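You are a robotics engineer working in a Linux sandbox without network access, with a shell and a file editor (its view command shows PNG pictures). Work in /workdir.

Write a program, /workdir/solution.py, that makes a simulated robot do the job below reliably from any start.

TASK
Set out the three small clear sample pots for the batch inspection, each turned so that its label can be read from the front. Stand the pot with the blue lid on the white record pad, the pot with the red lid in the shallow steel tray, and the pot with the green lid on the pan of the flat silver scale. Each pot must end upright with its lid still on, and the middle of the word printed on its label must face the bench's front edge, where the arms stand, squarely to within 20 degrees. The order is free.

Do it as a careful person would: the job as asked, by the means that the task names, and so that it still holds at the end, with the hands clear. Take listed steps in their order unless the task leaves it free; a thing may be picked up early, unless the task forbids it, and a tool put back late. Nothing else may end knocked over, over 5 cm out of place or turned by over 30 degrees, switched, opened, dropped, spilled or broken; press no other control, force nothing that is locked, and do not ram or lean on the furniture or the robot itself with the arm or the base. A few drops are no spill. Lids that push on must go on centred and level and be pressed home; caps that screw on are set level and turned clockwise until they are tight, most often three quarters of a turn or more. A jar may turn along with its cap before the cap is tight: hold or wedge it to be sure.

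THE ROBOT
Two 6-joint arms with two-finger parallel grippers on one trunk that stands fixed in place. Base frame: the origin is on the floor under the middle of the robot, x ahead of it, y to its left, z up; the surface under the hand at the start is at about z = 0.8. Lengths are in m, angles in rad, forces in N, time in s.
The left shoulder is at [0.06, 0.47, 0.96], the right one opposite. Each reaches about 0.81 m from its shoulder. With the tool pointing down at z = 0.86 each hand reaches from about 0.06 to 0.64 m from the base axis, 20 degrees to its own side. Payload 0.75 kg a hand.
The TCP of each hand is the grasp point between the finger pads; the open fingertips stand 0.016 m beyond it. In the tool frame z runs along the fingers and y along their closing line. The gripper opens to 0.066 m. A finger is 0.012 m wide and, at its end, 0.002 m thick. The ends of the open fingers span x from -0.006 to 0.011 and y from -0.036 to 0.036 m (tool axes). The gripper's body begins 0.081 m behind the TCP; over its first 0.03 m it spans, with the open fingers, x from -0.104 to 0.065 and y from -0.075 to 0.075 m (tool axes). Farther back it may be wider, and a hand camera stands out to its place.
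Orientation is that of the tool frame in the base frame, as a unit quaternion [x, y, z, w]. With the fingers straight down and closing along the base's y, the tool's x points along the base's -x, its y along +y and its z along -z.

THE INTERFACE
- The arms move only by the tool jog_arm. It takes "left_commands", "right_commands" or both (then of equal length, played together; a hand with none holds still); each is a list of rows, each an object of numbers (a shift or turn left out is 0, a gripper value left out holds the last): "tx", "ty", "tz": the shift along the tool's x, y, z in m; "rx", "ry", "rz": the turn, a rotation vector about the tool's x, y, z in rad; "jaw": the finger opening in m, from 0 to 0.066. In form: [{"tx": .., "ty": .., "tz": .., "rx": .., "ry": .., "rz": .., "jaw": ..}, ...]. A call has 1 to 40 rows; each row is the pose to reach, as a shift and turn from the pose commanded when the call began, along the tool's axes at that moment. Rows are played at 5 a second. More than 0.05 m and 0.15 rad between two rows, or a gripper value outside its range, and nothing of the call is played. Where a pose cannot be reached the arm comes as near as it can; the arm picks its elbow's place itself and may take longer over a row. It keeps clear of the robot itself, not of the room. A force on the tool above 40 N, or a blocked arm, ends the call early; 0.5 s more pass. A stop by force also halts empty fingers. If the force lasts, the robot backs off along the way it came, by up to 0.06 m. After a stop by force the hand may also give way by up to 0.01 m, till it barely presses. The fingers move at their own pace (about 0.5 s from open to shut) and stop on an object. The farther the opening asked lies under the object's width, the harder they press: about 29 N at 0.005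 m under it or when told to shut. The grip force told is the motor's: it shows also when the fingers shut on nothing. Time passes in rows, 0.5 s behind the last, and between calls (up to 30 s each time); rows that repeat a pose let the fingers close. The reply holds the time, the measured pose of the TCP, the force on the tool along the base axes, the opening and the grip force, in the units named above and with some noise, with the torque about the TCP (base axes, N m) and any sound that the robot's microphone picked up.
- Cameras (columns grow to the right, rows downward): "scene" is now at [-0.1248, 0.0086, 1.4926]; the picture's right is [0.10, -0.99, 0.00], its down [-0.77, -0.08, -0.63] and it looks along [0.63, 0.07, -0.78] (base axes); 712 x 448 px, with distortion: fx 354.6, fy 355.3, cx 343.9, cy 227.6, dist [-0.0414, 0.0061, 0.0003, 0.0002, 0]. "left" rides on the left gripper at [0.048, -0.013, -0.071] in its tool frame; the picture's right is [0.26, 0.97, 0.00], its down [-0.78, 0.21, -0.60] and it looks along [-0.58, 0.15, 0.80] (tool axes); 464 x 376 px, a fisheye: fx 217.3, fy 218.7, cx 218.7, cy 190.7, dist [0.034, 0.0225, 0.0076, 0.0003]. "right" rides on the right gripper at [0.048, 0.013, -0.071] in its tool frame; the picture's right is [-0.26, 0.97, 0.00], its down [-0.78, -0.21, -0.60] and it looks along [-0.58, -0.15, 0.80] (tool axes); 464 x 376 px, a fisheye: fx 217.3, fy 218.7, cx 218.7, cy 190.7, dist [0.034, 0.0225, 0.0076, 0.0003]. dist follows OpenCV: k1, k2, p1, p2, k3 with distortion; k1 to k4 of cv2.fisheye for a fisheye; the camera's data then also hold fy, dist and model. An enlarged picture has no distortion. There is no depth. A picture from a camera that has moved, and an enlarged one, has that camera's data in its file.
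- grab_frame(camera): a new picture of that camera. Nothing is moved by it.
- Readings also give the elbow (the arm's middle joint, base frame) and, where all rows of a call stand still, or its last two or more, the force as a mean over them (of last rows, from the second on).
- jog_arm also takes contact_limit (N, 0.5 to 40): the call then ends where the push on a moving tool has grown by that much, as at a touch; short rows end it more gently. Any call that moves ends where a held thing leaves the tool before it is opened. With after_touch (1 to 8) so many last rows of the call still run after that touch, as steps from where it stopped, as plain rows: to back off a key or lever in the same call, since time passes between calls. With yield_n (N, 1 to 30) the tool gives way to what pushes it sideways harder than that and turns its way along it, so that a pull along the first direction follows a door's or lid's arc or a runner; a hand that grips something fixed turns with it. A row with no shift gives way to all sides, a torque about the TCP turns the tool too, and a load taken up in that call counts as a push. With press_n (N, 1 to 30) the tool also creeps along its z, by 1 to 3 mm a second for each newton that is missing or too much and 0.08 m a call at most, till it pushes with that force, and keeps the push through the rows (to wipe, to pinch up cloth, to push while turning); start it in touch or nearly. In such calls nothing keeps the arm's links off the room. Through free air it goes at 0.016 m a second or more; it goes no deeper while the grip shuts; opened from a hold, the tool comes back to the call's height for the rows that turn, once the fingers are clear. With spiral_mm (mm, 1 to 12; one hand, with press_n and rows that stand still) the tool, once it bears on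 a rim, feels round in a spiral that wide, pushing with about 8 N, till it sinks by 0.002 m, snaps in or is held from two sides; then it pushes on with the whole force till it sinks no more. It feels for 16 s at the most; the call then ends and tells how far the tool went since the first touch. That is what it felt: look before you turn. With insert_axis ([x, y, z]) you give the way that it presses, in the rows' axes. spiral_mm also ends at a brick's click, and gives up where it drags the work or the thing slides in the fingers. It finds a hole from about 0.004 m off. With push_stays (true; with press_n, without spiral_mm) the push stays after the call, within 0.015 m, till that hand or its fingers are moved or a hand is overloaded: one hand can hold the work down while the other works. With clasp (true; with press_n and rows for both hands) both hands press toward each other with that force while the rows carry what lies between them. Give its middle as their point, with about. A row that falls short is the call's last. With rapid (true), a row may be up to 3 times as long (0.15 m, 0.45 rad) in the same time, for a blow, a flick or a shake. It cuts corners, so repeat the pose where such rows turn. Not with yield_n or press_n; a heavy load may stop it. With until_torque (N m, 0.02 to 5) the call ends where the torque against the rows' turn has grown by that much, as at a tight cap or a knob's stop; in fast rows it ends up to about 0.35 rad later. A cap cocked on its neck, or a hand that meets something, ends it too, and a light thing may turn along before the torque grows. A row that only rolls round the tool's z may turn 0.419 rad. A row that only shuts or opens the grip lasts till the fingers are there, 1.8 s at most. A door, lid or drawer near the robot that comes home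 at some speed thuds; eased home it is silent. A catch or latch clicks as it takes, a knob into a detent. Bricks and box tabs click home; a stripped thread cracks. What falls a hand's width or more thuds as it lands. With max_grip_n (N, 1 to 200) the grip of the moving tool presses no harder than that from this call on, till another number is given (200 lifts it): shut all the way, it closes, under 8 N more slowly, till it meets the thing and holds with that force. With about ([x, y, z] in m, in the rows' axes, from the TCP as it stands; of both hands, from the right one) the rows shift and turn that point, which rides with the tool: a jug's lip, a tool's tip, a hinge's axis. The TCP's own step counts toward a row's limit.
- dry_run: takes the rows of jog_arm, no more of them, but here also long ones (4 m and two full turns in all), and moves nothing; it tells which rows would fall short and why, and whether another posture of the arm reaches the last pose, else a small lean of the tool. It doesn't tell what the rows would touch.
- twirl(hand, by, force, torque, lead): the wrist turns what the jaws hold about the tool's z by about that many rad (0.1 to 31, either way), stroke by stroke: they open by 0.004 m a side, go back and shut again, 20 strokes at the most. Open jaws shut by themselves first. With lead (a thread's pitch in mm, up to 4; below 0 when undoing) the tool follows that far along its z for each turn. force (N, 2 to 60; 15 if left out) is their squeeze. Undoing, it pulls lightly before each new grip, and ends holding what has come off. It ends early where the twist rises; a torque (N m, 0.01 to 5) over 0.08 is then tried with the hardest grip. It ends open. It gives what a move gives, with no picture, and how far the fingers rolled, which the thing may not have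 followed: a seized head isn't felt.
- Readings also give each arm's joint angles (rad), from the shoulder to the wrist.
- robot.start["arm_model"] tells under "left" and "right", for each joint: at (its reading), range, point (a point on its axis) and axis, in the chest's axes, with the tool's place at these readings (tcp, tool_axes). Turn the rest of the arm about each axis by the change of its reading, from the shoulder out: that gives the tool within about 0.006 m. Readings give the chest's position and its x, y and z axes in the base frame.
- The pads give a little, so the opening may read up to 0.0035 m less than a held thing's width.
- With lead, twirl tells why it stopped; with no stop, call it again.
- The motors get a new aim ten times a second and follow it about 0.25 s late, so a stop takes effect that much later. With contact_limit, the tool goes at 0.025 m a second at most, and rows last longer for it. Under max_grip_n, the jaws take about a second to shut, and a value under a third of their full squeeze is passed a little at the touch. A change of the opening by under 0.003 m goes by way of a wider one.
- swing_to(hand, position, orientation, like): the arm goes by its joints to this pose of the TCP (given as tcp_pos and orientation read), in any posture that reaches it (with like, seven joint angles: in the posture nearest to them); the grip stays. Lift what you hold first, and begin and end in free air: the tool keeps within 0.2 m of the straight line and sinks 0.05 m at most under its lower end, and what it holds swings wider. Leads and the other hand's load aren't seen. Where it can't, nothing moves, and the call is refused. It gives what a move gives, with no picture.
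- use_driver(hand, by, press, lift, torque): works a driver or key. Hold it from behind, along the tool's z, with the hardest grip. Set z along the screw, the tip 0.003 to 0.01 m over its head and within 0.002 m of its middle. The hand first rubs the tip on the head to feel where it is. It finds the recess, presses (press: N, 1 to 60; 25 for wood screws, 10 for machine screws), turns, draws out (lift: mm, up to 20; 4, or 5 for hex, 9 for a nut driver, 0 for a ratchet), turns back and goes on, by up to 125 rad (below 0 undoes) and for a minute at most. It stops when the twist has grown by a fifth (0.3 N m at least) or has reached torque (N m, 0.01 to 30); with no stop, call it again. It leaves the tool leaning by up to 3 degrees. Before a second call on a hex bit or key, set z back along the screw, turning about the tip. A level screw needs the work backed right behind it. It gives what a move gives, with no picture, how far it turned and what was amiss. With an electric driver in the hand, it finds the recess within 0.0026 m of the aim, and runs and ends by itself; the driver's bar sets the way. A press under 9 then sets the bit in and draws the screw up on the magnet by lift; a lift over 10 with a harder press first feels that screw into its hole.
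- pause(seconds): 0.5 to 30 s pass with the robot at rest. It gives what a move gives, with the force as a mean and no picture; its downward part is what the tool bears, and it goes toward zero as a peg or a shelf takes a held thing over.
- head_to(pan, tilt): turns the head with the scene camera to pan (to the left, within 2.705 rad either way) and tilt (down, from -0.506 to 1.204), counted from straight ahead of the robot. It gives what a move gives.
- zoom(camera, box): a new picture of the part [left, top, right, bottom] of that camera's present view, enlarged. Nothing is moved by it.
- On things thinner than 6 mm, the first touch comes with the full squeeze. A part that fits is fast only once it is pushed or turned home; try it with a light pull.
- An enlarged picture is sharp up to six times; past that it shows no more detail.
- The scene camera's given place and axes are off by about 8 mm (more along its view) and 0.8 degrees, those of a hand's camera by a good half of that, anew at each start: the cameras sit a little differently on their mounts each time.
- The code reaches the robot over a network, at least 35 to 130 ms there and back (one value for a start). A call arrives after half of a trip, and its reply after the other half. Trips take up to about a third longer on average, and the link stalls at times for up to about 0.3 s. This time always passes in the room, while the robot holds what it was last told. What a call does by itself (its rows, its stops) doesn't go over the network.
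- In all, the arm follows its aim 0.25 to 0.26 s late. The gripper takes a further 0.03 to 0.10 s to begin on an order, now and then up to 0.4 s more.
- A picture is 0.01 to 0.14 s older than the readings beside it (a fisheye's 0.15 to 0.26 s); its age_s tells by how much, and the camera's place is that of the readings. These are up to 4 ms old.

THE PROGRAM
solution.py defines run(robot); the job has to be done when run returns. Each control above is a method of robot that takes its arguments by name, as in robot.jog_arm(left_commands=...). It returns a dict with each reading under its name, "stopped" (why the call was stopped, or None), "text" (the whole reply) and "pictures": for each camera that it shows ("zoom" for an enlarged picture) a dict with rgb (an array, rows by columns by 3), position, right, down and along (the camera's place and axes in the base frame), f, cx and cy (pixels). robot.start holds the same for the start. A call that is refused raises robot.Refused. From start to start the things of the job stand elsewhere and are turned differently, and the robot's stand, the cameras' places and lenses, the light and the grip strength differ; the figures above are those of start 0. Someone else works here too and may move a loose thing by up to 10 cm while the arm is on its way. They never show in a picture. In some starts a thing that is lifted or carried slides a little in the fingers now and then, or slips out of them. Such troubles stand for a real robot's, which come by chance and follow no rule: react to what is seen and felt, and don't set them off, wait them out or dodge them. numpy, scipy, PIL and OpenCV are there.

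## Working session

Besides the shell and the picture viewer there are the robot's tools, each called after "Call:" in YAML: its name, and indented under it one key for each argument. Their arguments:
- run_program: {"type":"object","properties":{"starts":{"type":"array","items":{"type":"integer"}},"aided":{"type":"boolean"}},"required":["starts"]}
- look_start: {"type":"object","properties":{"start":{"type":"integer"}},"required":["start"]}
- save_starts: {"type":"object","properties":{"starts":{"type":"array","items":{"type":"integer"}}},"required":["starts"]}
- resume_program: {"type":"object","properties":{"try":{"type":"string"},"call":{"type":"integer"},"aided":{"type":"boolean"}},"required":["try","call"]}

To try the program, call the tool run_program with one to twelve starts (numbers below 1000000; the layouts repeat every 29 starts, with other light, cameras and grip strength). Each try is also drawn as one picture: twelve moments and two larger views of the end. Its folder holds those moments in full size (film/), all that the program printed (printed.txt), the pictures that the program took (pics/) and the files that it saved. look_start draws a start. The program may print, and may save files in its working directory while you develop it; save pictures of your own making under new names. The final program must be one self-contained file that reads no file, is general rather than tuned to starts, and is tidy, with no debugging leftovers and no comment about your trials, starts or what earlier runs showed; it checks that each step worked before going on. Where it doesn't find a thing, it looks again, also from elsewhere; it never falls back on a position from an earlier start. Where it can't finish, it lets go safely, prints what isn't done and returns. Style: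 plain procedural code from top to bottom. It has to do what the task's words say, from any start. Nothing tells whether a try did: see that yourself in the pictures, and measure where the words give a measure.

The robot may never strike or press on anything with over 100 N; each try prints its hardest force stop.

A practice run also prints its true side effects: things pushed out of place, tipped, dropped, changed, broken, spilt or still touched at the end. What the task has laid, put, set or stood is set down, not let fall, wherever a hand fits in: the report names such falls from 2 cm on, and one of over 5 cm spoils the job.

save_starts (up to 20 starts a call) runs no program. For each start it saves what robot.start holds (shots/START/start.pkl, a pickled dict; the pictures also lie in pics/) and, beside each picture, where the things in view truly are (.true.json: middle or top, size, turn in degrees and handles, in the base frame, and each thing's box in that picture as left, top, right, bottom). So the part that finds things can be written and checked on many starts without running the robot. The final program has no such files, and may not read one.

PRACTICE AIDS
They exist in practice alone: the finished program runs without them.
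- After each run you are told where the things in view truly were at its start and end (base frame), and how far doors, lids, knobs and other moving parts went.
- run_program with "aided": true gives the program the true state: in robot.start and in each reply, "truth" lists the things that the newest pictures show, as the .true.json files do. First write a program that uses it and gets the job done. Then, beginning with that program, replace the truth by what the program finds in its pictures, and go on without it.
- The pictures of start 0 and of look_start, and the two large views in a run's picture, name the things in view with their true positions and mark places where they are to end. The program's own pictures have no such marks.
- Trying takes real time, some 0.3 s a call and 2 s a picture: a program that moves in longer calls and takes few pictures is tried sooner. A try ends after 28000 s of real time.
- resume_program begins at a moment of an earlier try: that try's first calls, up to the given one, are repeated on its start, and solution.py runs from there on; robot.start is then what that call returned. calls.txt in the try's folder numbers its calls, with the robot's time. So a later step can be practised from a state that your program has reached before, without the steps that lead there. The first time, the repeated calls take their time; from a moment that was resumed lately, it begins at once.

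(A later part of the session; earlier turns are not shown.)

Call:
run_program:
  starts: [424,425,426,427,428,429,430,431,432]

```text
start 424: the program ran to its end; ended at 169 s after 126 calls; force stops 0; side effects: none; picture: runs/019_start424/film.png
truly, at the start (base frame, m): retain pot middle [0.53, 0.15, 0.841], turned -35.0 degrees; batch record pad middle [0.393, 0.28, 0.804], turned -167.0 degrees; reject pot middle [0.57, -0.04, 0.841], turned -145.0 degrees; steel tray middle [0.399, 0.016, 0.809], turned -77.0 degrees; quality sample pot middle [0.625, -0.157, 0.841], turned -35.0 degrees; check scale pan top [0.438, -0.26, 0.818], turned -90.0 degrees; pre-inked stamp middle [0.485, 0.67, 0.833], turned -84.0 degrees; check scale middle [0.42, -0.26, 0.809], turned -90.0 degrees; check scale tare button middle [0.334, -0.315, 0.819], slid to -0.0 (shut 0.0, open 0.002); green start button middle [0.58, 0.618, 0.86], slid to -0.0 (shut 0.0, open 0.004); red pot lid middle [0.57, -0.04, 0.879], turned -145.0 degrees; leak tester lid middle [0.626, 0.69, 0.914], turned to -0.0 degrees (shut 0.0, open 105.0); top left drawer middle [0.443, 0.737, 0.668], slid to 0.0 (shut 0.0, open 0.36); green pot lid middle [0.625, -0.157, 0.879], turned -35.0 degrees; blue pot lid middle [0.53, 0.15, 0.879], turned -35.0 degrees; sponge middle [0.68, 0.83, 0.816]
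truly, at the end (base frame, m): retain pot middle [0.401, 0.279, 0.849], turned -89.0 degrees; batch record pad middle [0.395, 0.278, 0.804], turned -167.0 degrees; reject pot middle [0.401, 0.014, 0.845], turned -90.0 degrees; steel tray middle [0.399, 0.016, 0.809], turned -77.0 degrees; quality sample pot middle [0.437, -0.258, 0.859], turned -89.0 degrees; check scale pan top [0.438, -0.26, 0.818], turned -90.0 degrees; blue pot lid middle [0.401, 0.279, 0.887], turned -89.0 degrees; row lifter switch middle [0.362, -0.695, 0.888], turned to 45.0 degrees (shut -45.0, open 45.0); check scale tare button middle [0.334, -0.315, 0.819], slid to -0.0 (shut 0.0, open 0.002); green pot lid middle [0.437, -0.258, 0.897], turned -89.0 degrees; red emergency stop button middle [0.457, -0.695, 0.907], slid to 0.0 (shut 0.0, open 0.007); nest stops switch middle [0.362, -0.785, 0.888], turned to -45.0 degrees (shut -45.0, open 45.0); check scale middle [0.42, -0.26, 0.809], turned -90.0 degrees; pre-inked stamp middle [0.485, 0.67, 0.833], turned -84.0 degrees; green start button middle [0.58, 0.618, 0.86], slid to -0.0 (shut 0.0, open 0.004)
truly, parts that move: check scale tare button slides from 0 (shut) to 2 (open) mm: -0 at the start, -0 to -0 on the way, -0 at the end; green start button slides from 0 (shut) to 4 (open) mm: -0 at the start, -0 to -0 on the way, -0 at the end; leak tester lid turns from 0 (shut) to 105 (open) degrees: -0 at the start, -0 to -0 on the way, -0 at the end; top left drawer slides from 0 (shut) to 360 (open) mm: 0 at the start, 0 to 0 on the way, 0 at the end; row lifter switch turns from -45 (shut) to 45 (open) degrees: 45 at the start, 45 to 45 on the way, 45 at the end; nest stops switch turns from -45 (shut) to 45 (open) degrees: -45 at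 the start, -45 to -45 on the way, -45 at the end; red emergency stop button slides from 0 (shut) to 7 (open) mm: 0 at the start, 0 to 0 on the way, 0 at the end; front conveyor belt slides from -1 (shut) to 1 (open) mm: 0 at the start, 0 to 0 on the way, 0 at the end

start 425: the program ran to its end; ended at 176 s after 136 calls; force stops 0; side effects: none; picture: runs/019_start425/film.png
truly, at the start (base frame, m): retain pot middle [0.48, 0.2, 0.841], turned -35.0 degrees; batch record pad middle [0.304, 0.199, 0.804], turned 14.0 degrees; reject pot middle [0.52, 0.01, 0.841], turned -145.0 degrees; steel tray middle [0.323, -0.026, 0.809], turned -164.0 degrees; quality sample pot middle [0.575, -0.107, 0.841], turned -35.0 degrees; check scale pan top [0.388, -0.21, 0.818], turned -90.0 degrees; blue pot lid middle [0.48, 0.2, 0.879], turned -35.0 degrees; red pot lid middle [0.52, 0.01, 0.879], turned -145.0 degrees; green capped syringe middle [0.575, 0.22, 0.837], turned -90.0 degrees; grey capped syringe middle [0.575, 0.245, 0.837], turned -90.0 degrees; blue sample rack middle [0.575, 0.27, 0.817], turned -90.0 degrees; check scale tare button middle [0.284, -0.265, 0.819], slid to -0.0 (shut 0.0, open 0.002); check scale middle [0.37, -0.21, 0.809], turned -90.0 degrees; green pot lid middle [0.575, -0.107, 0.879], turned -35.0 degrees; syringe middle [0.733, 0.133, 0.884], turned -90.0 degrees; syringe middle [0.733, 0.168, 0.884], turned -90.0 degrees
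truly, at the end (base frame, m): retain pot middle [0.307, 0.199, 0.849], turned -89.0 degrees; batch record pad middle [0.306, 0.197, 0.804], turned 14.0 degrees; reject pot middle [0.316, -0.029, 0.845], turned -92.0 degrees; steel tray middle [0.323, -0.026, 0.809], turned -165.0 degrees; quality sample pot middle [0.386, -0.211, 0.859], turned -91.0 degrees; check scale pan top [0.388, -0.21, 0.818], turned -90.0 degrees; row lifter switch middle [0.312, -0.645, 0.888], turned to 45.0 degrees (shut -45.0, open 45.0); red emergency stop button middle [0.407, -0.645, 0.907], slid to 0.0 (shut 0.0, open 0.007); check scale tare button middle [0.284, -0.265, 0.819], slid to -0.0 (shut 0.0, open 0.002); nest stops switch middle [0.312, -0.735, 0.888], turned to -45.0 degrees (shut -45.0, open 45.0); green pot lid middle [0.386, -0.211, 0.897], turned -91.0 degrees; blue pot lid middle [0.307, 0.199, 0.887], turned -89.0 degrees; blue reset button middle [0.405, -0.735, 0.885], slid to -0.0 (shut 0.0, open 0.004); check scale middle [0.37, -0.21, 0.809], turned -90.0 degrees; pre-inked stamp middle [0.435, 0.72, 0.833], turned -84.0 degrees; green start button middle [0.53, 0.668, 0.86], slid to -0.0 (shut 0.0, open 0.004)
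truly, parts that move: check scale tare button slides from 0 (shut) to 2 (open) mm: -0 at the start, -0 to -0 on the way, -0 at the end; green start button slides from 0 (shut) to 4 (open) mm: -0 at the start, -0 to -0 on the way, -0 at the end; row lifter switch turns from -45 (shut) to 45 (open) degrees: 45 at the start, 45 to 45 on the way, 45 at the end; red emergency stop button slides from 0 (shut) to 7 (open) mm: 0 at the start, 0 to 0 on the way, 0 at the end; nest stops switch turns from -45 (shut) to 45 (open) degrees: -45 at the start, -45 to -45 on the way, -45 at the end; blue reset button slides from 0 (shut) to 4 (open) mm: -0 at the start, -0 to -0 on the way, -0 at the end; front belt switch turns from -50 (shut) to 50 (open) degrees: 0 at the start, 0 to 0 on the way, 0 at the end; front conveyor belt slides from -1 (shut) to 1 (open) mm: 0 at the start, 0 to 0 on the way, 0 at the end

start 426: the program ran to its end; ended at 171 s after 131 calls; force stops 0; side effects: none; picture: runs/019_start426/film.png
truly, at the start (base frame, m): retain pot middle [0.53, 0.2, 0.841], turned -35.0 degrees; batch record pad middle [0.366, 0.226, 0.804], turned -28.0 degrees; reject pot middle [0.57, 0.01, 0.841], turned -145.0 degrees; steel tray middle [0.341, 0.049, 0.809], turned -177.0 degrees; quality sample pot middle [0.625, -0.107, 0.841], turned -35.0 degrees; check scale pan top [0.438, -0.21, 0.818], turned -90.0 degrees; check scale middle [0.42, -0.21, 0.809], turned -90.0 degrees; check scale tare button middle [0.334, -0.265, 0.819], slid to -0.0 (shut 0.0, open 0.002); blue pot lid middle [0.53, 0.2, 0.879], turned -35.0 degrees; red pot lid middle [0.57, 0.01, 0.879], turned -145.0 degrees; green pot lid middle [0.625, -0.107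, 0.879], turned -35.0 degrees; green capped syringe middle [0.625, 0.22, 0.837], turned -90.0 degrees; grey capped syringe middle [0.625, 0.245, 0.837], turned -90.0 degrees; blue sample rack middle [0.625, 0.27, 0.817], turned -90.0 degrees
truly, at the end (base frame, m): retain pot middle [0.365, 0.226, 0.849], turned -91.0 degrees; batch record pad middle [0.366, 0.226, 0.804], turned -28.0 degrees; reject pot middle [0.339, 0.054, 0.845], turned -89.0 degrees; steel tray middle [0.341, 0.049, 0.809], turned -177.0 degrees; quality sample pot middle [0.438, -0.211, 0.859], turned -91.0 degrees; check scale pan top [0.438, -0.21, 0.818], turned -90.0 degrees; row lifter switch middle [0.362, -0.645, 0.888], turned to 45.0 degrees (shut -45.0, open 45.0); red emergency stop button middle [0.457, -0.645, 0.907], slid to 0.0 (shut 0.0, open 0.007); blue pot lid middle [0.365, 0.226, 0.887], turned -91.0 degrees; check scale tare button middle [0.334, -0.265, 0.819], slid to -0.0 (shut 0.0, open 0.002); nest stops switch middle [0.362, -0.735, 0.888], turned to -45.0 degrees (shut -45.0, open 45.0); green pot lid middle [0.438, -0.211, 0.897], turned -91.0 degrees; blue reset button middle [0.455, -0.735, 0.885], slid to -0.0 (shut 0.0, open 0.004); check scale middle [0.42, -0.21, 0.809], turned -90.0 degrees; front belt switch middle [0.362, -0.825, 0.888], turned to 0.0 degrees (shut -50.0, open 50.0); pre-inked stamp middle [0.485, 0.72, 0.833], turned -84.0 degrees
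truly, parts that move: check scale tare button slides from 0 (shut) to 2 (open) mm: -0 at the start, -0 to -0 on the way, -0 at the end; green start button slides from 0 (shut) to 4 (open) mm: -0 at the start, -0 to -0 on the way, -0 at the end; row lifter switch turns from -45 (shut) to 45 (open) degrees: 45 at the start, 45 to 45 on the way, 45 at the end; nest stops switch turns from -45 (shut) to 45 (open) degrees: -45 at the start, -45 to -45 on the way, -45 at the end; white lamp test button slides from 0 (shut) to 4 (open) mm: -0 at the start, -0 to -0 on the way, -0 at the end; blue reset button slides from 0 (shut) to 4 (open) mm: -0 at the start, -0 to -0 on the way, -0 at the end; red emergency stop button slides from 0 (shut) to 7 (open) mm: 0 at the start, 0 to 0 on the way, 0 at the end; front conveyor belt slides from -1 (shut) to 1 (open) mm: 0 at the start, 0 to 0 on the way, 0 at the end

start 427: the program ran to its end; ended at 168 s after 131 calls; force stops 0; side effects: none; picture: runs/019_start427/film.png
truly, at the start (base frame, m): retain pot middle [0.48, 0.15, 0.841], turned -35.0 degrees; batch record pad middle [0.315, 0.22, 0.804], turned -74.0 degrees; reject pot middle [0.52, -0.04, 0.841], turned -145.0 degrees; steel tray middle [0.318, -0.009, 0.809], turned -81.0 degrees; quality sample pot middle [0.575, -0.157, 0.841], turned -35.0 degrees; check scale pan top [0.388, -0.26, 0.818], turned -90.0 degrees; check scale middle [0.37, -0.26, 0.809], turned -90.0 degrees; check scale tare button middle [0.284, -0.315, 0.819], slid to -0.0 (shut 0.0, open 0.002); green pot lid middle [0.575, -0.157, 0.879], turned -35.0 degrees; red pot lid middle [0.52, -0.04, 0.879], turned -145.0 degrees; blue pot lid middle [0.48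, 0.15, 0.879], turned -35.0 degrees; green capped syringe middle [0.575, 0.17, 0.837], turned -90.0 degrees; grey capped syringe middle [0.575, 0.195, 0.837], turned -90.0 degrees; syringe middle [0.733, -0.192, 0.884], turned -90.0 degrees; syringe middle [0.733, -0.158, 0.884], turned -90.0 degrees; blue sample rack middle [0.575, 0.22, 0.817], turned -90.0 degrees
truly, at the end (base frame, m): retain pot middle [0.315, 0.218, 0.849], turned -89.0 degrees; batch record pad middle [0.315, 0.22, 0.804], turned -74.0 degrees; reject pot middle [0.312, -0.008, 0.845], turned -90.0 degrees; steel tray middle [0.318, -0.009, 0.809], turned -81.0 degrees; quality sample pot middle [0.392, -0.259, 0.859], turned -89.0 degrees; check scale pan top [0.388, -0.26, 0.818], turned -90.0 degrees; row lifter switch middle [0.312, -0.695, 0.888], turned to 45.0 degrees (shut -45.0, open 45.0); check scale tare button middle [0.284, -0.315, 0.819], slid to -0.0 (shut 0.0, open 0.002); green pot lid middle [0.392, -0.259, 0.897], turned -89.0 degrees; blue pot lid middle [0.315, 0.218, 0.887], turned -89.0 degrees; red emergency stop button middle [0.407, -0.695, 0.907], slid to 0.0 (shut 0.0, open 0.007); check scale middle [0.37, -0.26, 0.809], turned -90.0 degrees; nest stops switch middle [0.312, -0.785, 0.888], turned to -45.0 degrees (shut -45.0, open 45.0); pre-inked stamp middle [0.435, 0.67, 0.833], turned -84.0 degrees; green start button middle [0.53, 0.618, 0.86], slid to -0.0 (shut 0.0, open 0.004); blue reset button middle [0.405, -0.785, 0.885], slid to -0.0 (shut 0.0, open 0.004)
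truly, parts that move: check scale tare button slides from 0 (shut) to 2 (open) mm: -0 at the start, -0 to -0 on the way, -0 at the end; green start button slides from 0 (shut) to 4 (open) mm: -0 at the start, -0 to -0 on the way, -0 at the end; leak tester lid turns from 0 (shut) to 105 (open) degrees: -0 at the start, -0 to -0 on the way, -0 at the end; row lifter switch turns from -45 (shut) to 45 (open) degrees: 45 at the start, 45 to 45 on the way, 45 at the end; red emergency stop button slides from 0 (shut) to 7 (open) mm: 0 at the start, 0 to 0 on the way, 0 at the end; nest stops switch turns from -45 (shut) to 45 (open) degrees: -45 at the start, -45 to -45 on the way, -45 at the end; blue reset button slides from 0 (shut) to 4 (open) mm: -0 at the start, -0 to -0 on the way, -0 at the end; front conveyor belt slides from -1 (shut) to 1 (open) mm: 0 at the start, 0 to 0 on the way, 0 at the end

start 428: the program ran to its end; ended at 178 s after 130 calls; force stops 0; side effects: none; picture: runs/019_start428/film.png
truly, at the start (base frame, m): retain pot middle [0.48, 0.15, 0.841], turned -35.0 degrees; batch record pad middle [0.316, 0.155, 0.804], turned -139.0 degrees; reject pot middle [0.52, -0.04, 0.841], turned -145.0 degrees; steel tray middle [0.367, -0.049, 0.809], turned -5.0 degrees; quality sample pot middle [0.575, -0.157, 0.841], turned -35.0 degrees; check scale pan top [0.388, -0.26, 0.818], turned -90.0 degrees; blue pot lid middle [0.48, 0.15, 0.879], turned -35.0 degrees; check scale middle [0.37, -0.26, 0.809], turned -90.0 degrees; red pot lid middle [0.52, -0.04, 0.879], turned -145.0 degrees; check scale tare button middle [0.284, -0.315, 0.819], slid to -0.0 (shut 0.0, open 0.002); green pot lid middle [0.575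, -0.157, 0.879], turned -35.0 degrees; green capped syringe middle [0.575, 0.17, 0.837], turned -90.0 degrees; grey capped syringe middle [0.575, 0.195, 0.837], turned -90.0 degrees; blue sample rack middle [0.575, 0.22, 0.817], turned -90.0 degrees; syringe middle [0.733, 0.049, 0.884], turned -90.0 degrees; syringe middle [0.733, 0.014, 0.884], turned -90.0 degrees
truly, at the end (base frame, m): retain pot middle [0.318, 0.152, 0.849], turned -91.0 degrees; batch record pad middle [0.317, 0.155, 0.804], turned -139.0 degrees; reject pot middle [0.368, -0.048, 0.845], turned -91.0 degrees; steel tray middle [0.367, -0.049, 0.809], turned -5.0 degrees; quality sample pot middle [0.387, -0.259, 0.859], turned -90.0 degrees; check scale pan top [0.388, -0.26, 0.818], turned -90.0 degrees; check scale tare button middle [0.284, -0.315, 0.819], slid to -0.0 (shut 0.0, open 0.002); green pot lid middle [0.387, -0.259, 0.897], turned -90.0 degrees; row lifter switch middle [0.312, -0.695, 0.888], turned to 45.0 degrees (shut -45.0, open 45.0); red emergency stop button middle [0.407, -0.695, 0.907], slid to 0.0 (shut 0.0, open 0.007); check scale middle [0.37, -0.26, 0.809], turned -90.0 degrees; blue pot lid middle [0.318, 0.152, 0.887], turned -91.0 degrees; nest stops switch middle [0.312, -0.785, 0.888], turned to -45.0 degrees (shut -45.0, open 45.0); pre-inked stamp middle [0.435, 0.67, 0.833], turned -84.0 degrees; green start button middle [0.53, 0.618, 0.86], slid to -0.0 (shut 0.0, open 0.004); blue reset button middle [0.405, -0.785, 0.885], slid to -0.0 (shut 0.0, open 0.004)
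truly, parts that move: check scale tare button slides from 0 (shut) to 2 (open) mm: -0 at the start, -0 to -0 on the way, -0 at the end; row lifter switch turns from -45 (shut) to 45 (open) degrees: 45 at the start, 45 to 45 on the way, 45 at the end; red emergency stop button slides from 0 (shut) to 7 (open) mm: 0 at the start, 0 to 0 on the way, 0 at the end; nest stops switch turns from -45 (shut) to 45 (open) degrees: -45 at the start, -45 to -45 on the way, -45 at the end; blue reset button slides from 0 (shut) to 4 (open) mm: -0 at the start, -0 to -0 on the way, -0 at the end; green start button slides from 0 (shut) to 4 (open) mm: -0 at the start, -0 to -0 on the way, -0 at the end; leak tester lid turns from 0 (shut) to 105 (open) degrees: -0 at the start, -0 to -0 on the way, -0 at the end

start 429: the program ran to its end; ended at 166 s after 123 calls; force stops 0; side effects: none; picture: runs/019_start429/film.png
truly, at the start (base frame, m): retain pot middle [0.48, 0.1, 0.841], turned -35.0 degrees; batch record pad middle [0.289, 0.137, 0.804], turned -33.0 degrees; reject pot middle [0.52, -0.09, 0.841], turned -145.0 degrees; steel tray middle [0.334, -0.07, 0.809], turned 131.0 degrees; quality sample pot middle [0.575, -0.207, 0.841], turned -35.0 degrees; check scale pan top [0.388, -0.31, 0.818], turned -90.0 degrees; blue pot lid middle [0.48, 0.1, 0.879], turned -35.0 degrees; check scale middle [0.37, -0.31, 0.809], turned -90.0 degrees; green pot lid middle [0.575, -0.207, 0.879], turned -35.0 degrees; red pot lid middle [0.52, -0.09, 0.879], turned -145.0 degrees; check scale tare button middle [0.284, -0.365, 0.819], slid to -0.0 (shut 0.0, open 0.002); green capped syringe middle [0.575, 0.12, 0.837], turned -90.0 degrees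; grey capped syringe middle [0.575, 0.145, 0.837], turned -90.0 degrees; blue sample rack middle [0.575, 0.17, 0.817], turned -90.0 degrees; syringe middle [0.733, -0.276, 0.884], turned -90.0 degrees; syringe middle [0.733, -0.242, 0.884], turned -90.0 degrees
truly, at the end (base frame, m): retain pot middle [0.29, 0.139, 0.849], turned -91.0 degrees; batch record pad middle [0.29, 0.134, 0.804], turned -33.0 degrees; reject pot middle [0.334, -0.071, 0.845], turned -91.0 degrees; steel tray middle [0.334, -0.07, 0.809], turned 131.0 degrees; quality sample pot middle [0.384, -0.308, 0.859], turned -90.0 degrees; check scale pan top [0.388, -0.31, 0.818], turned -90.0 degrees; green pot lid middle [0.384, -0.308, 0.897], turned -90.0 degrees; check scale tare button middle [0.284, -0.365, 0.819], slid to -0.0 (shut 0.0, open 0.002); check scale middle [0.37, -0.31, 0.809], turned -90.0 degrees; row lifter switch middle [0.312, -0.745, 0.888], turned to 45.0 degrees (shut -45.0, open 45.0); pre-inked stamp middle [0.435, 0.62, 0.833], turned -84.0 degrees; red emergency stop button middle [0.407, -0.745, 0.907], slid to 0.0 (shut 0.0, open 0.007); green start button middle [0.53, 0.568, 0.86], slid to -0.0 (shut 0.0, open 0.004); blue pot lid middle [0.29, 0.139, 0.887], turned -91.0 degrees; leak tester lid middle [0.576, 0.64, 0.914], turned to -0.0 degrees (shut 0.0, open 105.0); nest stops switch middle [0.312, -0.835, 0.888], turned to -45.0 degrees (shut -45.0, open 45.0)
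truly, parts that move: check scale tare button slides from 0 (shut) to 2 (open) mm: -0 at the start, -0 to -0 on the way, -0 at the end; row lifter switch turns from -45 (shut) to 45 (open) degrees: 45 at the start, 45 to 45 on the way, 45 at the end; red emergency stop button slides from 0 (shut) to 7 (open) mm: 0 at the start, 0 to 0 on the way, 0 at the end; green start button slides from 0 (shut) to 4 (open) mm: -0 at the start, -0 to -0 on the way, -0 at the end; leak tester lid turns from 0 (shut) to 105 (open) degrees: -0 at the start, -0 to -0 on the way, -0 at the end; nest stops switch turns from -45 (shut) to 45 (open) degrees: -45 at the start, -45 to -45 on the way, -45 at the end; blue reset button slides from 0 (shut) to 4 (open) mm: -0 at the start, -0 to -0 on the way, -0 at the end

start 430: the program ran to its end; ended at 172 s after 123 calls; force stops 0; side effects: none; picture: runs/019_start430/film.png
truly, at the start (base frame, m): retain pot middle [0.48, 0.15, 0.841], turned -35.0 degrees; batch record pad middle [0.288, 0.22, 0.804], turned -29.0 degrees; reject pot middle [0.52, -0.04, 0.841], turned -145.0 degrees; steel tray middle [0.346, 0.024, 0.809], turned 99.0 degrees; quality sample pot middle [0.575, -0.157, 0.841], turned -35.0 degrees; check scale pan top [0.388, -0.26, 0.818], turned -90.0 degrees; blue pot lid middle [0.48, 0.15, 0.879], turned -35.0 degrees; red pot lid middle [0.52, -0.04, 0.879], turned -145.0 degrees; check scale middle [0.37, -0.26, 0.809], turned -90.0 degrees; green capped syringe middle [0.575, 0.17, 0.837], turned -90.0 degrees; grey capped syringe middle [0.575, 0.195, 0.837], turned -90.0 degrees; check scale tare button middle [0.284, -0.315, 0.819], slid to -0.0 (shut 0.0, open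 0.002); blue sample rack middle [0.575, 0.22, 0.817], turned -90.0 degrees; green pot lid middle [0.575, -0.157, 0.879], turned -35.0 degrees
truly, at the end (base frame, m): retain pot middle [0.294, 0.217, 0.849], turned -89.0 degrees; batch record pad middle [0.288, 0.22, 0.804], turned -29.0 degrees; reject pot middle [0.335, 0.022, 0.845], turned -91.0 degrees; steel tray middle [0.346, 0.024, 0.809], turned 99.0 degrees; quality sample pot middle [0.387, -0.261, 0.859], turned -91.0 degrees; check scale pan top [0.388, -0.26, 0.818], turned -90.0 degrees; row lifter switch middle [0.312, -0.695, 0.888], turned to 45.0 degrees (shut -45.0, open 45.0); check scale tare button middle [0.284, -0.315, 0.819], slid to -0.0 (shut 0.0, open 0.002); green pot lid middle [0.387, -0.261, 0.897], turned -91.0 degrees; blue pot lid middle [0.294, 0.217, 0.887], turned -89.0 degrees; red emergency stop button middle [0.407, -0.695, 0.907], slid to 0.0 (shut 0.0, open 0.007); check scale middle [0.37, -0.26, 0.809], turned -90.0 degrees; nest stops switch middle [0.312, -0.785, 0.888], turned to -45.0 degrees (shut -45.0, open 45.0); pre-inked stamp middle [0.435, 0.67, 0.833], turned -84.0 degrees; green start button middle [0.53, 0.618, 0.86], slid to -0.0 (shut 0.0, open 0.004); blue reset button middle [0.405, -0.785, 0.885], slid to -0.0 (shut 0.0, open 0.004)
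truly, parts that move: check scale tare button slides from 0 (shut) to 2 (open) mm: -0 at the start, -0 to -0 on the way, -0 at the end; green start button slides from 0 (shut) to 4 (open) mm: -0 at the start, -0 to -0 on the way, -0 at the end; leak tester lid turns from 0 (shut) to 105 (open) degrees: -0 at the start, -0 to -0 on the way, -0 at the end; row lifter switch turns from -45 (shut) to 45 (open) degrees: 45 at the start, 45 to 45 on the way, 45 at the end; red emergency stop button slides from 0 (shut) to 7 (open) mm: 0 at the start, 0 to 0 on the way, 0 at the end; nest stops switch turns from -45 (shut) to 45 (open) degrees: -45 at the start, -45 to -45 on the way, -45 at the end; blue reset button slides from 0 (shut) to 4 (open) mm: -0 at the start, -0 to -0 on the way, -0 at the end; front conveyor belt slides from -1 (shut) to 1 (open) mm: 0 at the start, 0 to 0 on the way, 0 at the end

start 431: the program ran to its end; ended at 167 s after 125 calls; force stops 0; side effects: none; picture: runs/019_start431/film.png
truly, at the start (base frame, m): retain pot middle [0.53, 0.2, 0.841], turned -35.0 degrees; batch record pad middle [0.398, 0.2, 0.804], turned -92.0 degrees; reject pot middle [0.57, 0.01, 0.841], turned -145.0 degrees; steel tray middle [0.386, 0.003, 0.809], turned -89.0 degrees; quality sample pot middle [0.625, -0.107, 0.841], turned -35.0 degrees; check scale pan top [0.438, -0.21, 0.818], turned -90.0 degrees; blue pot lid middle [0.53, 0.2, 0.879], turned -35.0 degrees; check scale middle [0.42, -0.21, 0.809], turned -90.0 degrees; check scale tare button middle [0.334, -0.265, 0.819], slid to -0.0 (shut 0.0, open 0.002); red pot lid middle [0.57, 0.01, 0.879], turned -145.0 degrees; green pot lid middle [0.625, -0.107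, 0.879], turned -35.0 degrees; green capped syringe middle [0.625, 0.22, 0.837], turned -90.0 degrees; grey capped syringe middle [0.625, 0.245, 0.837], turned -90.0 degrees; blue sample rack middle [0.625, 0.27, 0.817], turned -90.0 degrees
truly, at the end (base frame, m): retain pot middle [0.401, 0.199, 0.849], turned -89.0 degrees; batch record pad middle [0.398, 0.2, 0.804], turned -92.0 degrees; reject pot middle [0.384, 0.0, 0.845], turned -90.0 degrees; steel tray middle [0.386, 0.003, 0.809], turned -89.0 degrees; quality sample pot middle [0.437, -0.207, 0.859], turned -89.0 degrees; check scale pan top [0.438, -0.21, 0.818], turned -90.0 degrees; row lifter switch middle [0.362, -0.645, 0.888], turned to 45.0 degrees (shut -45.0, open 45.0); red emergency stop button middle [0.457, -0.645, 0.907], slid to 0.0 (shut 0.0, open 0.007); check scale tare button middle [0.334, -0.265, 0.819], slid to -0.0 (shut 0.0, open 0.002); nest stops switch middle [0.362, -0.735, 0.888], turned to -45.0 degrees (shut -45.0, open 45.0); blue pot lid middle [0.401, 0.199, 0.887], turned -89.0 degrees; green pot lid middle [0.437, -0.207, 0.897], turned -89.0 degrees; blue reset button middle [0.455, -0.735, 0.885], slid to -0.0 (shut 0.0, open 0.004); check scale middle [0.42, -0.21, 0.809], turned -90.0 degrees; front belt switch middle [0.362, -0.825, 0.888], turned to 0.0 degrees (shut -50.0, open 50.0); pre-inked stamp middle [0.485, 0.72, 0.833], turned -84.0 degrees
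truly, parts that move: check scale tare button slides from 0 (shut) to 2 (open) mm: -0 at the start, -0 to -0 on the way, -0 at the end; green start button slides from 0 (shut) to 4 (open) mm: -0 at the start, -0 to -0 on the way, -0 at the end; row lifter switch turns from -45 (shut) to 45 (open) degrees: 45 at the start, 45 to 45 on the way, 45 at the end; red emergency stop button slides from 0 (shut) to 7 (open) mm: 0 at the start, 0 to 0 on the way, 0 at the end; nest stops switch turns from -45 (shut) to 45 (open) degrees: -45 at the start, -45 to -45 on the way, -45 at the end; blue reset button slides from 0 (shut) to 4 (open) mm: -0 at the start, -0 to -0 on the way, -0 at the end; white lamp test button slides from 0 (shut) to 4 (open) mm: -0 at the start, -0 to -0 on the way, -0 at the end; front belt switch turns from -50 (shut) to 50 (open) degrees: 0 at the start, 0 to 0 on the way, 0 at the end

start 432: the program ran to its end; ended at 184 s after 140 calls; force stops 0; side effects: none; picture: runs/019_start432/film.png
truly, at the start (base frame, m): retain pot middle [0.48, 0.15, 0.841], turned -35.0 degrees; batch record pad middle [0.291, 0.144, 0.804], turned -86.0 degrees; reject pot middle [0.52, -0.04, 0.841], turned -145.0 degrees; steel tray middle [0.367, -0.024, 0.809], turned -1.0 degrees; quality sample pot middle [0.575, -0.157, 0.841], turned -35.0 degrees; check scale pan top [0.388, -0.26, 0.818], turned -90.0 degrees; blue pot lid middle [0.48, 0.15, 0.879], turned -35.0 degrees; check scale middle [0.37, -0.26, 0.809], turned -90.0 degrees; green capped syringe middle [0.575, 0.17, 0.837], turned -90.0 degrees; grey capped syringe middle [0.575, 0.195, 0.837], turned -90.0 degrees; check scale tare button middle [0.284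, -0.315, 0.819], slid to -0.0 (shut 0.0, open 0.002); green pot lid middle [0.575, -0.157, 0.879], turned -35.0 degrees; red pot lid middle [0.52, -0.04, 0.879], turned -145.0 degrees; blue sample rack middle [0.575, 0.22, 0.817], turned -90.0 degrees; syringe middle [0.733, 0.117, 0.884], turned -90.0 degrees; syringe middle [0.733, 0.083, 0.884], turned -90.0 degrees
truly, at the end (base frame, m): retain pot middle [0.293, 0.145, 0.849], turned -91.0 degrees; batch record pad middle [0.291, 0.144, 0.804], turned -86.0 degrees; reject pot middle [0.362, -0.022, 0.845], turned -91.0 degrees; steel tray middle [0.367, -0.024, 0.809], turned -1.0 degrees; quality sample pot middle [0.386, -0.256, 0.859], turned -91.0 degrees; check scale pan top [0.388, -0.26, 0.818], turned -90.0 degrees; row lifter switch middle [0.312, -0.695, 0.888], turned to 45.0 degrees (shut -45.0, open 45.0); check scale tare button middle [0.284, -0.315, 0.819], slid to -0.0 (shut 0.0, open 0.002); green pot lid middle [0.386, -0.256, 0.897], turned -91.0 degrees; red emergency stop button middle [0.407, -0.695, 0.907], slid to 0.0 (shut 0.0, open 0.007); check scale middle [0.37, -0.26, 0.809], turned -90.0 degrees; nest stops switch middle [0.312, -0.785, 0.888], turned to -45.0 degrees (shut -45.0, open 45.0); pre-inked stamp middle [0.435, 0.67, 0.833], turned -84.0 degrees; blue pot lid middle [0.293, 0.145, 0.887], turned -91.0 degrees; green start button middle [0.53, 0.618, 0.86], slid to -0.0 (shut 0.0, open 0.004); blue reset button middle [0.405, -0.785, 0.885], slid to -0.0 (shut 0.0, open 0.004)
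truly, parts that move: check scale tare button slides from 0 (shut) to 2 (open) mm: -0 at the start, -0 to -0 on the way, -0 at the end; green start button slides from 0 (shut) to 4 (open) mm: -0 at the start, -0 to -0 on the way, -0 at the end; leak tester lid turns from 0 (shut) to 105 (open) degrees: -0 at the start, -0 to -0 on the way, -0 at the end; row lifter switch turns from -45 (shut) to 45 (open) degrees: 45 at the start, 45 to 45 on the way, 45 at the end; red emergency stop button slides from 0 (shut) to 7 (open) mm: 0 at the start, 0 to 0 on the way, 0 at the end; nest stops switch turns from -45 (shut) to 45 (open) degrees: -45 at the start, -45 to -45 on the way, -45 at the end; blue reset button slides from 0 (shut) to 4 (open) mm: -0 at the start, -0 to -0 on the way, -0 at the end
```

```bash
cd /workdir; cmp dev/cm.py solution.py && echo same; wc -l solution.py; ls runs | tail -15; python3 dev/slides.py runs/019_* 2>&1 | tail -60
```

```text
same
958 solution.py
018_start418
018_start419
018_start420
018_start421
018_start422
018_start423
019_start424
019_start425
019_start426
019_start427
019_start428
019_start429
019_start430
019_start431
019_start432
019_start424 | blue 13 13 13 13 | red 18 18 18 17 | green 18 18 18 18 18 printed: ''
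019_start425 | blue 20 20 20 20 19 20 | red 21 21 16 16 15 15 15 | green 11 8 8 9 8 8 printed: ''
019_start426 | blue 20 19 19 20 19 | red 15 15 15 15 15 | green 17 14 14 14 14 printed: ''
019_start427 | blue 17 16 16 16 16 | red 21 17 17 17 17 17 | green 20 22 18 18 18 18 printed: ''
019_start428 | blue 22 23 23 22 | red 16 18 18 18 18 18 | green 17 17 18 17 17 17 printed: ''
019_start429 | blue -2 25 25 25 25 | red -2 22 22 22 22 22 | green -1 25 22 22 22 22 printed: ''
019_start430 | blue 12 12 12 12 | red 17 17 17 16 | green 16 16 16 16 16 printed: ''
019_start431 | blue 17 14 14 14 13 | red 17 17 16 16 | green 16 16 16 16 16 printed: ''
019_start432 | blue 11 8 10 10 10 10 | red 18 16 21 21 21 21 21 | green 18 15 14 14 14 14 printed: ''
```

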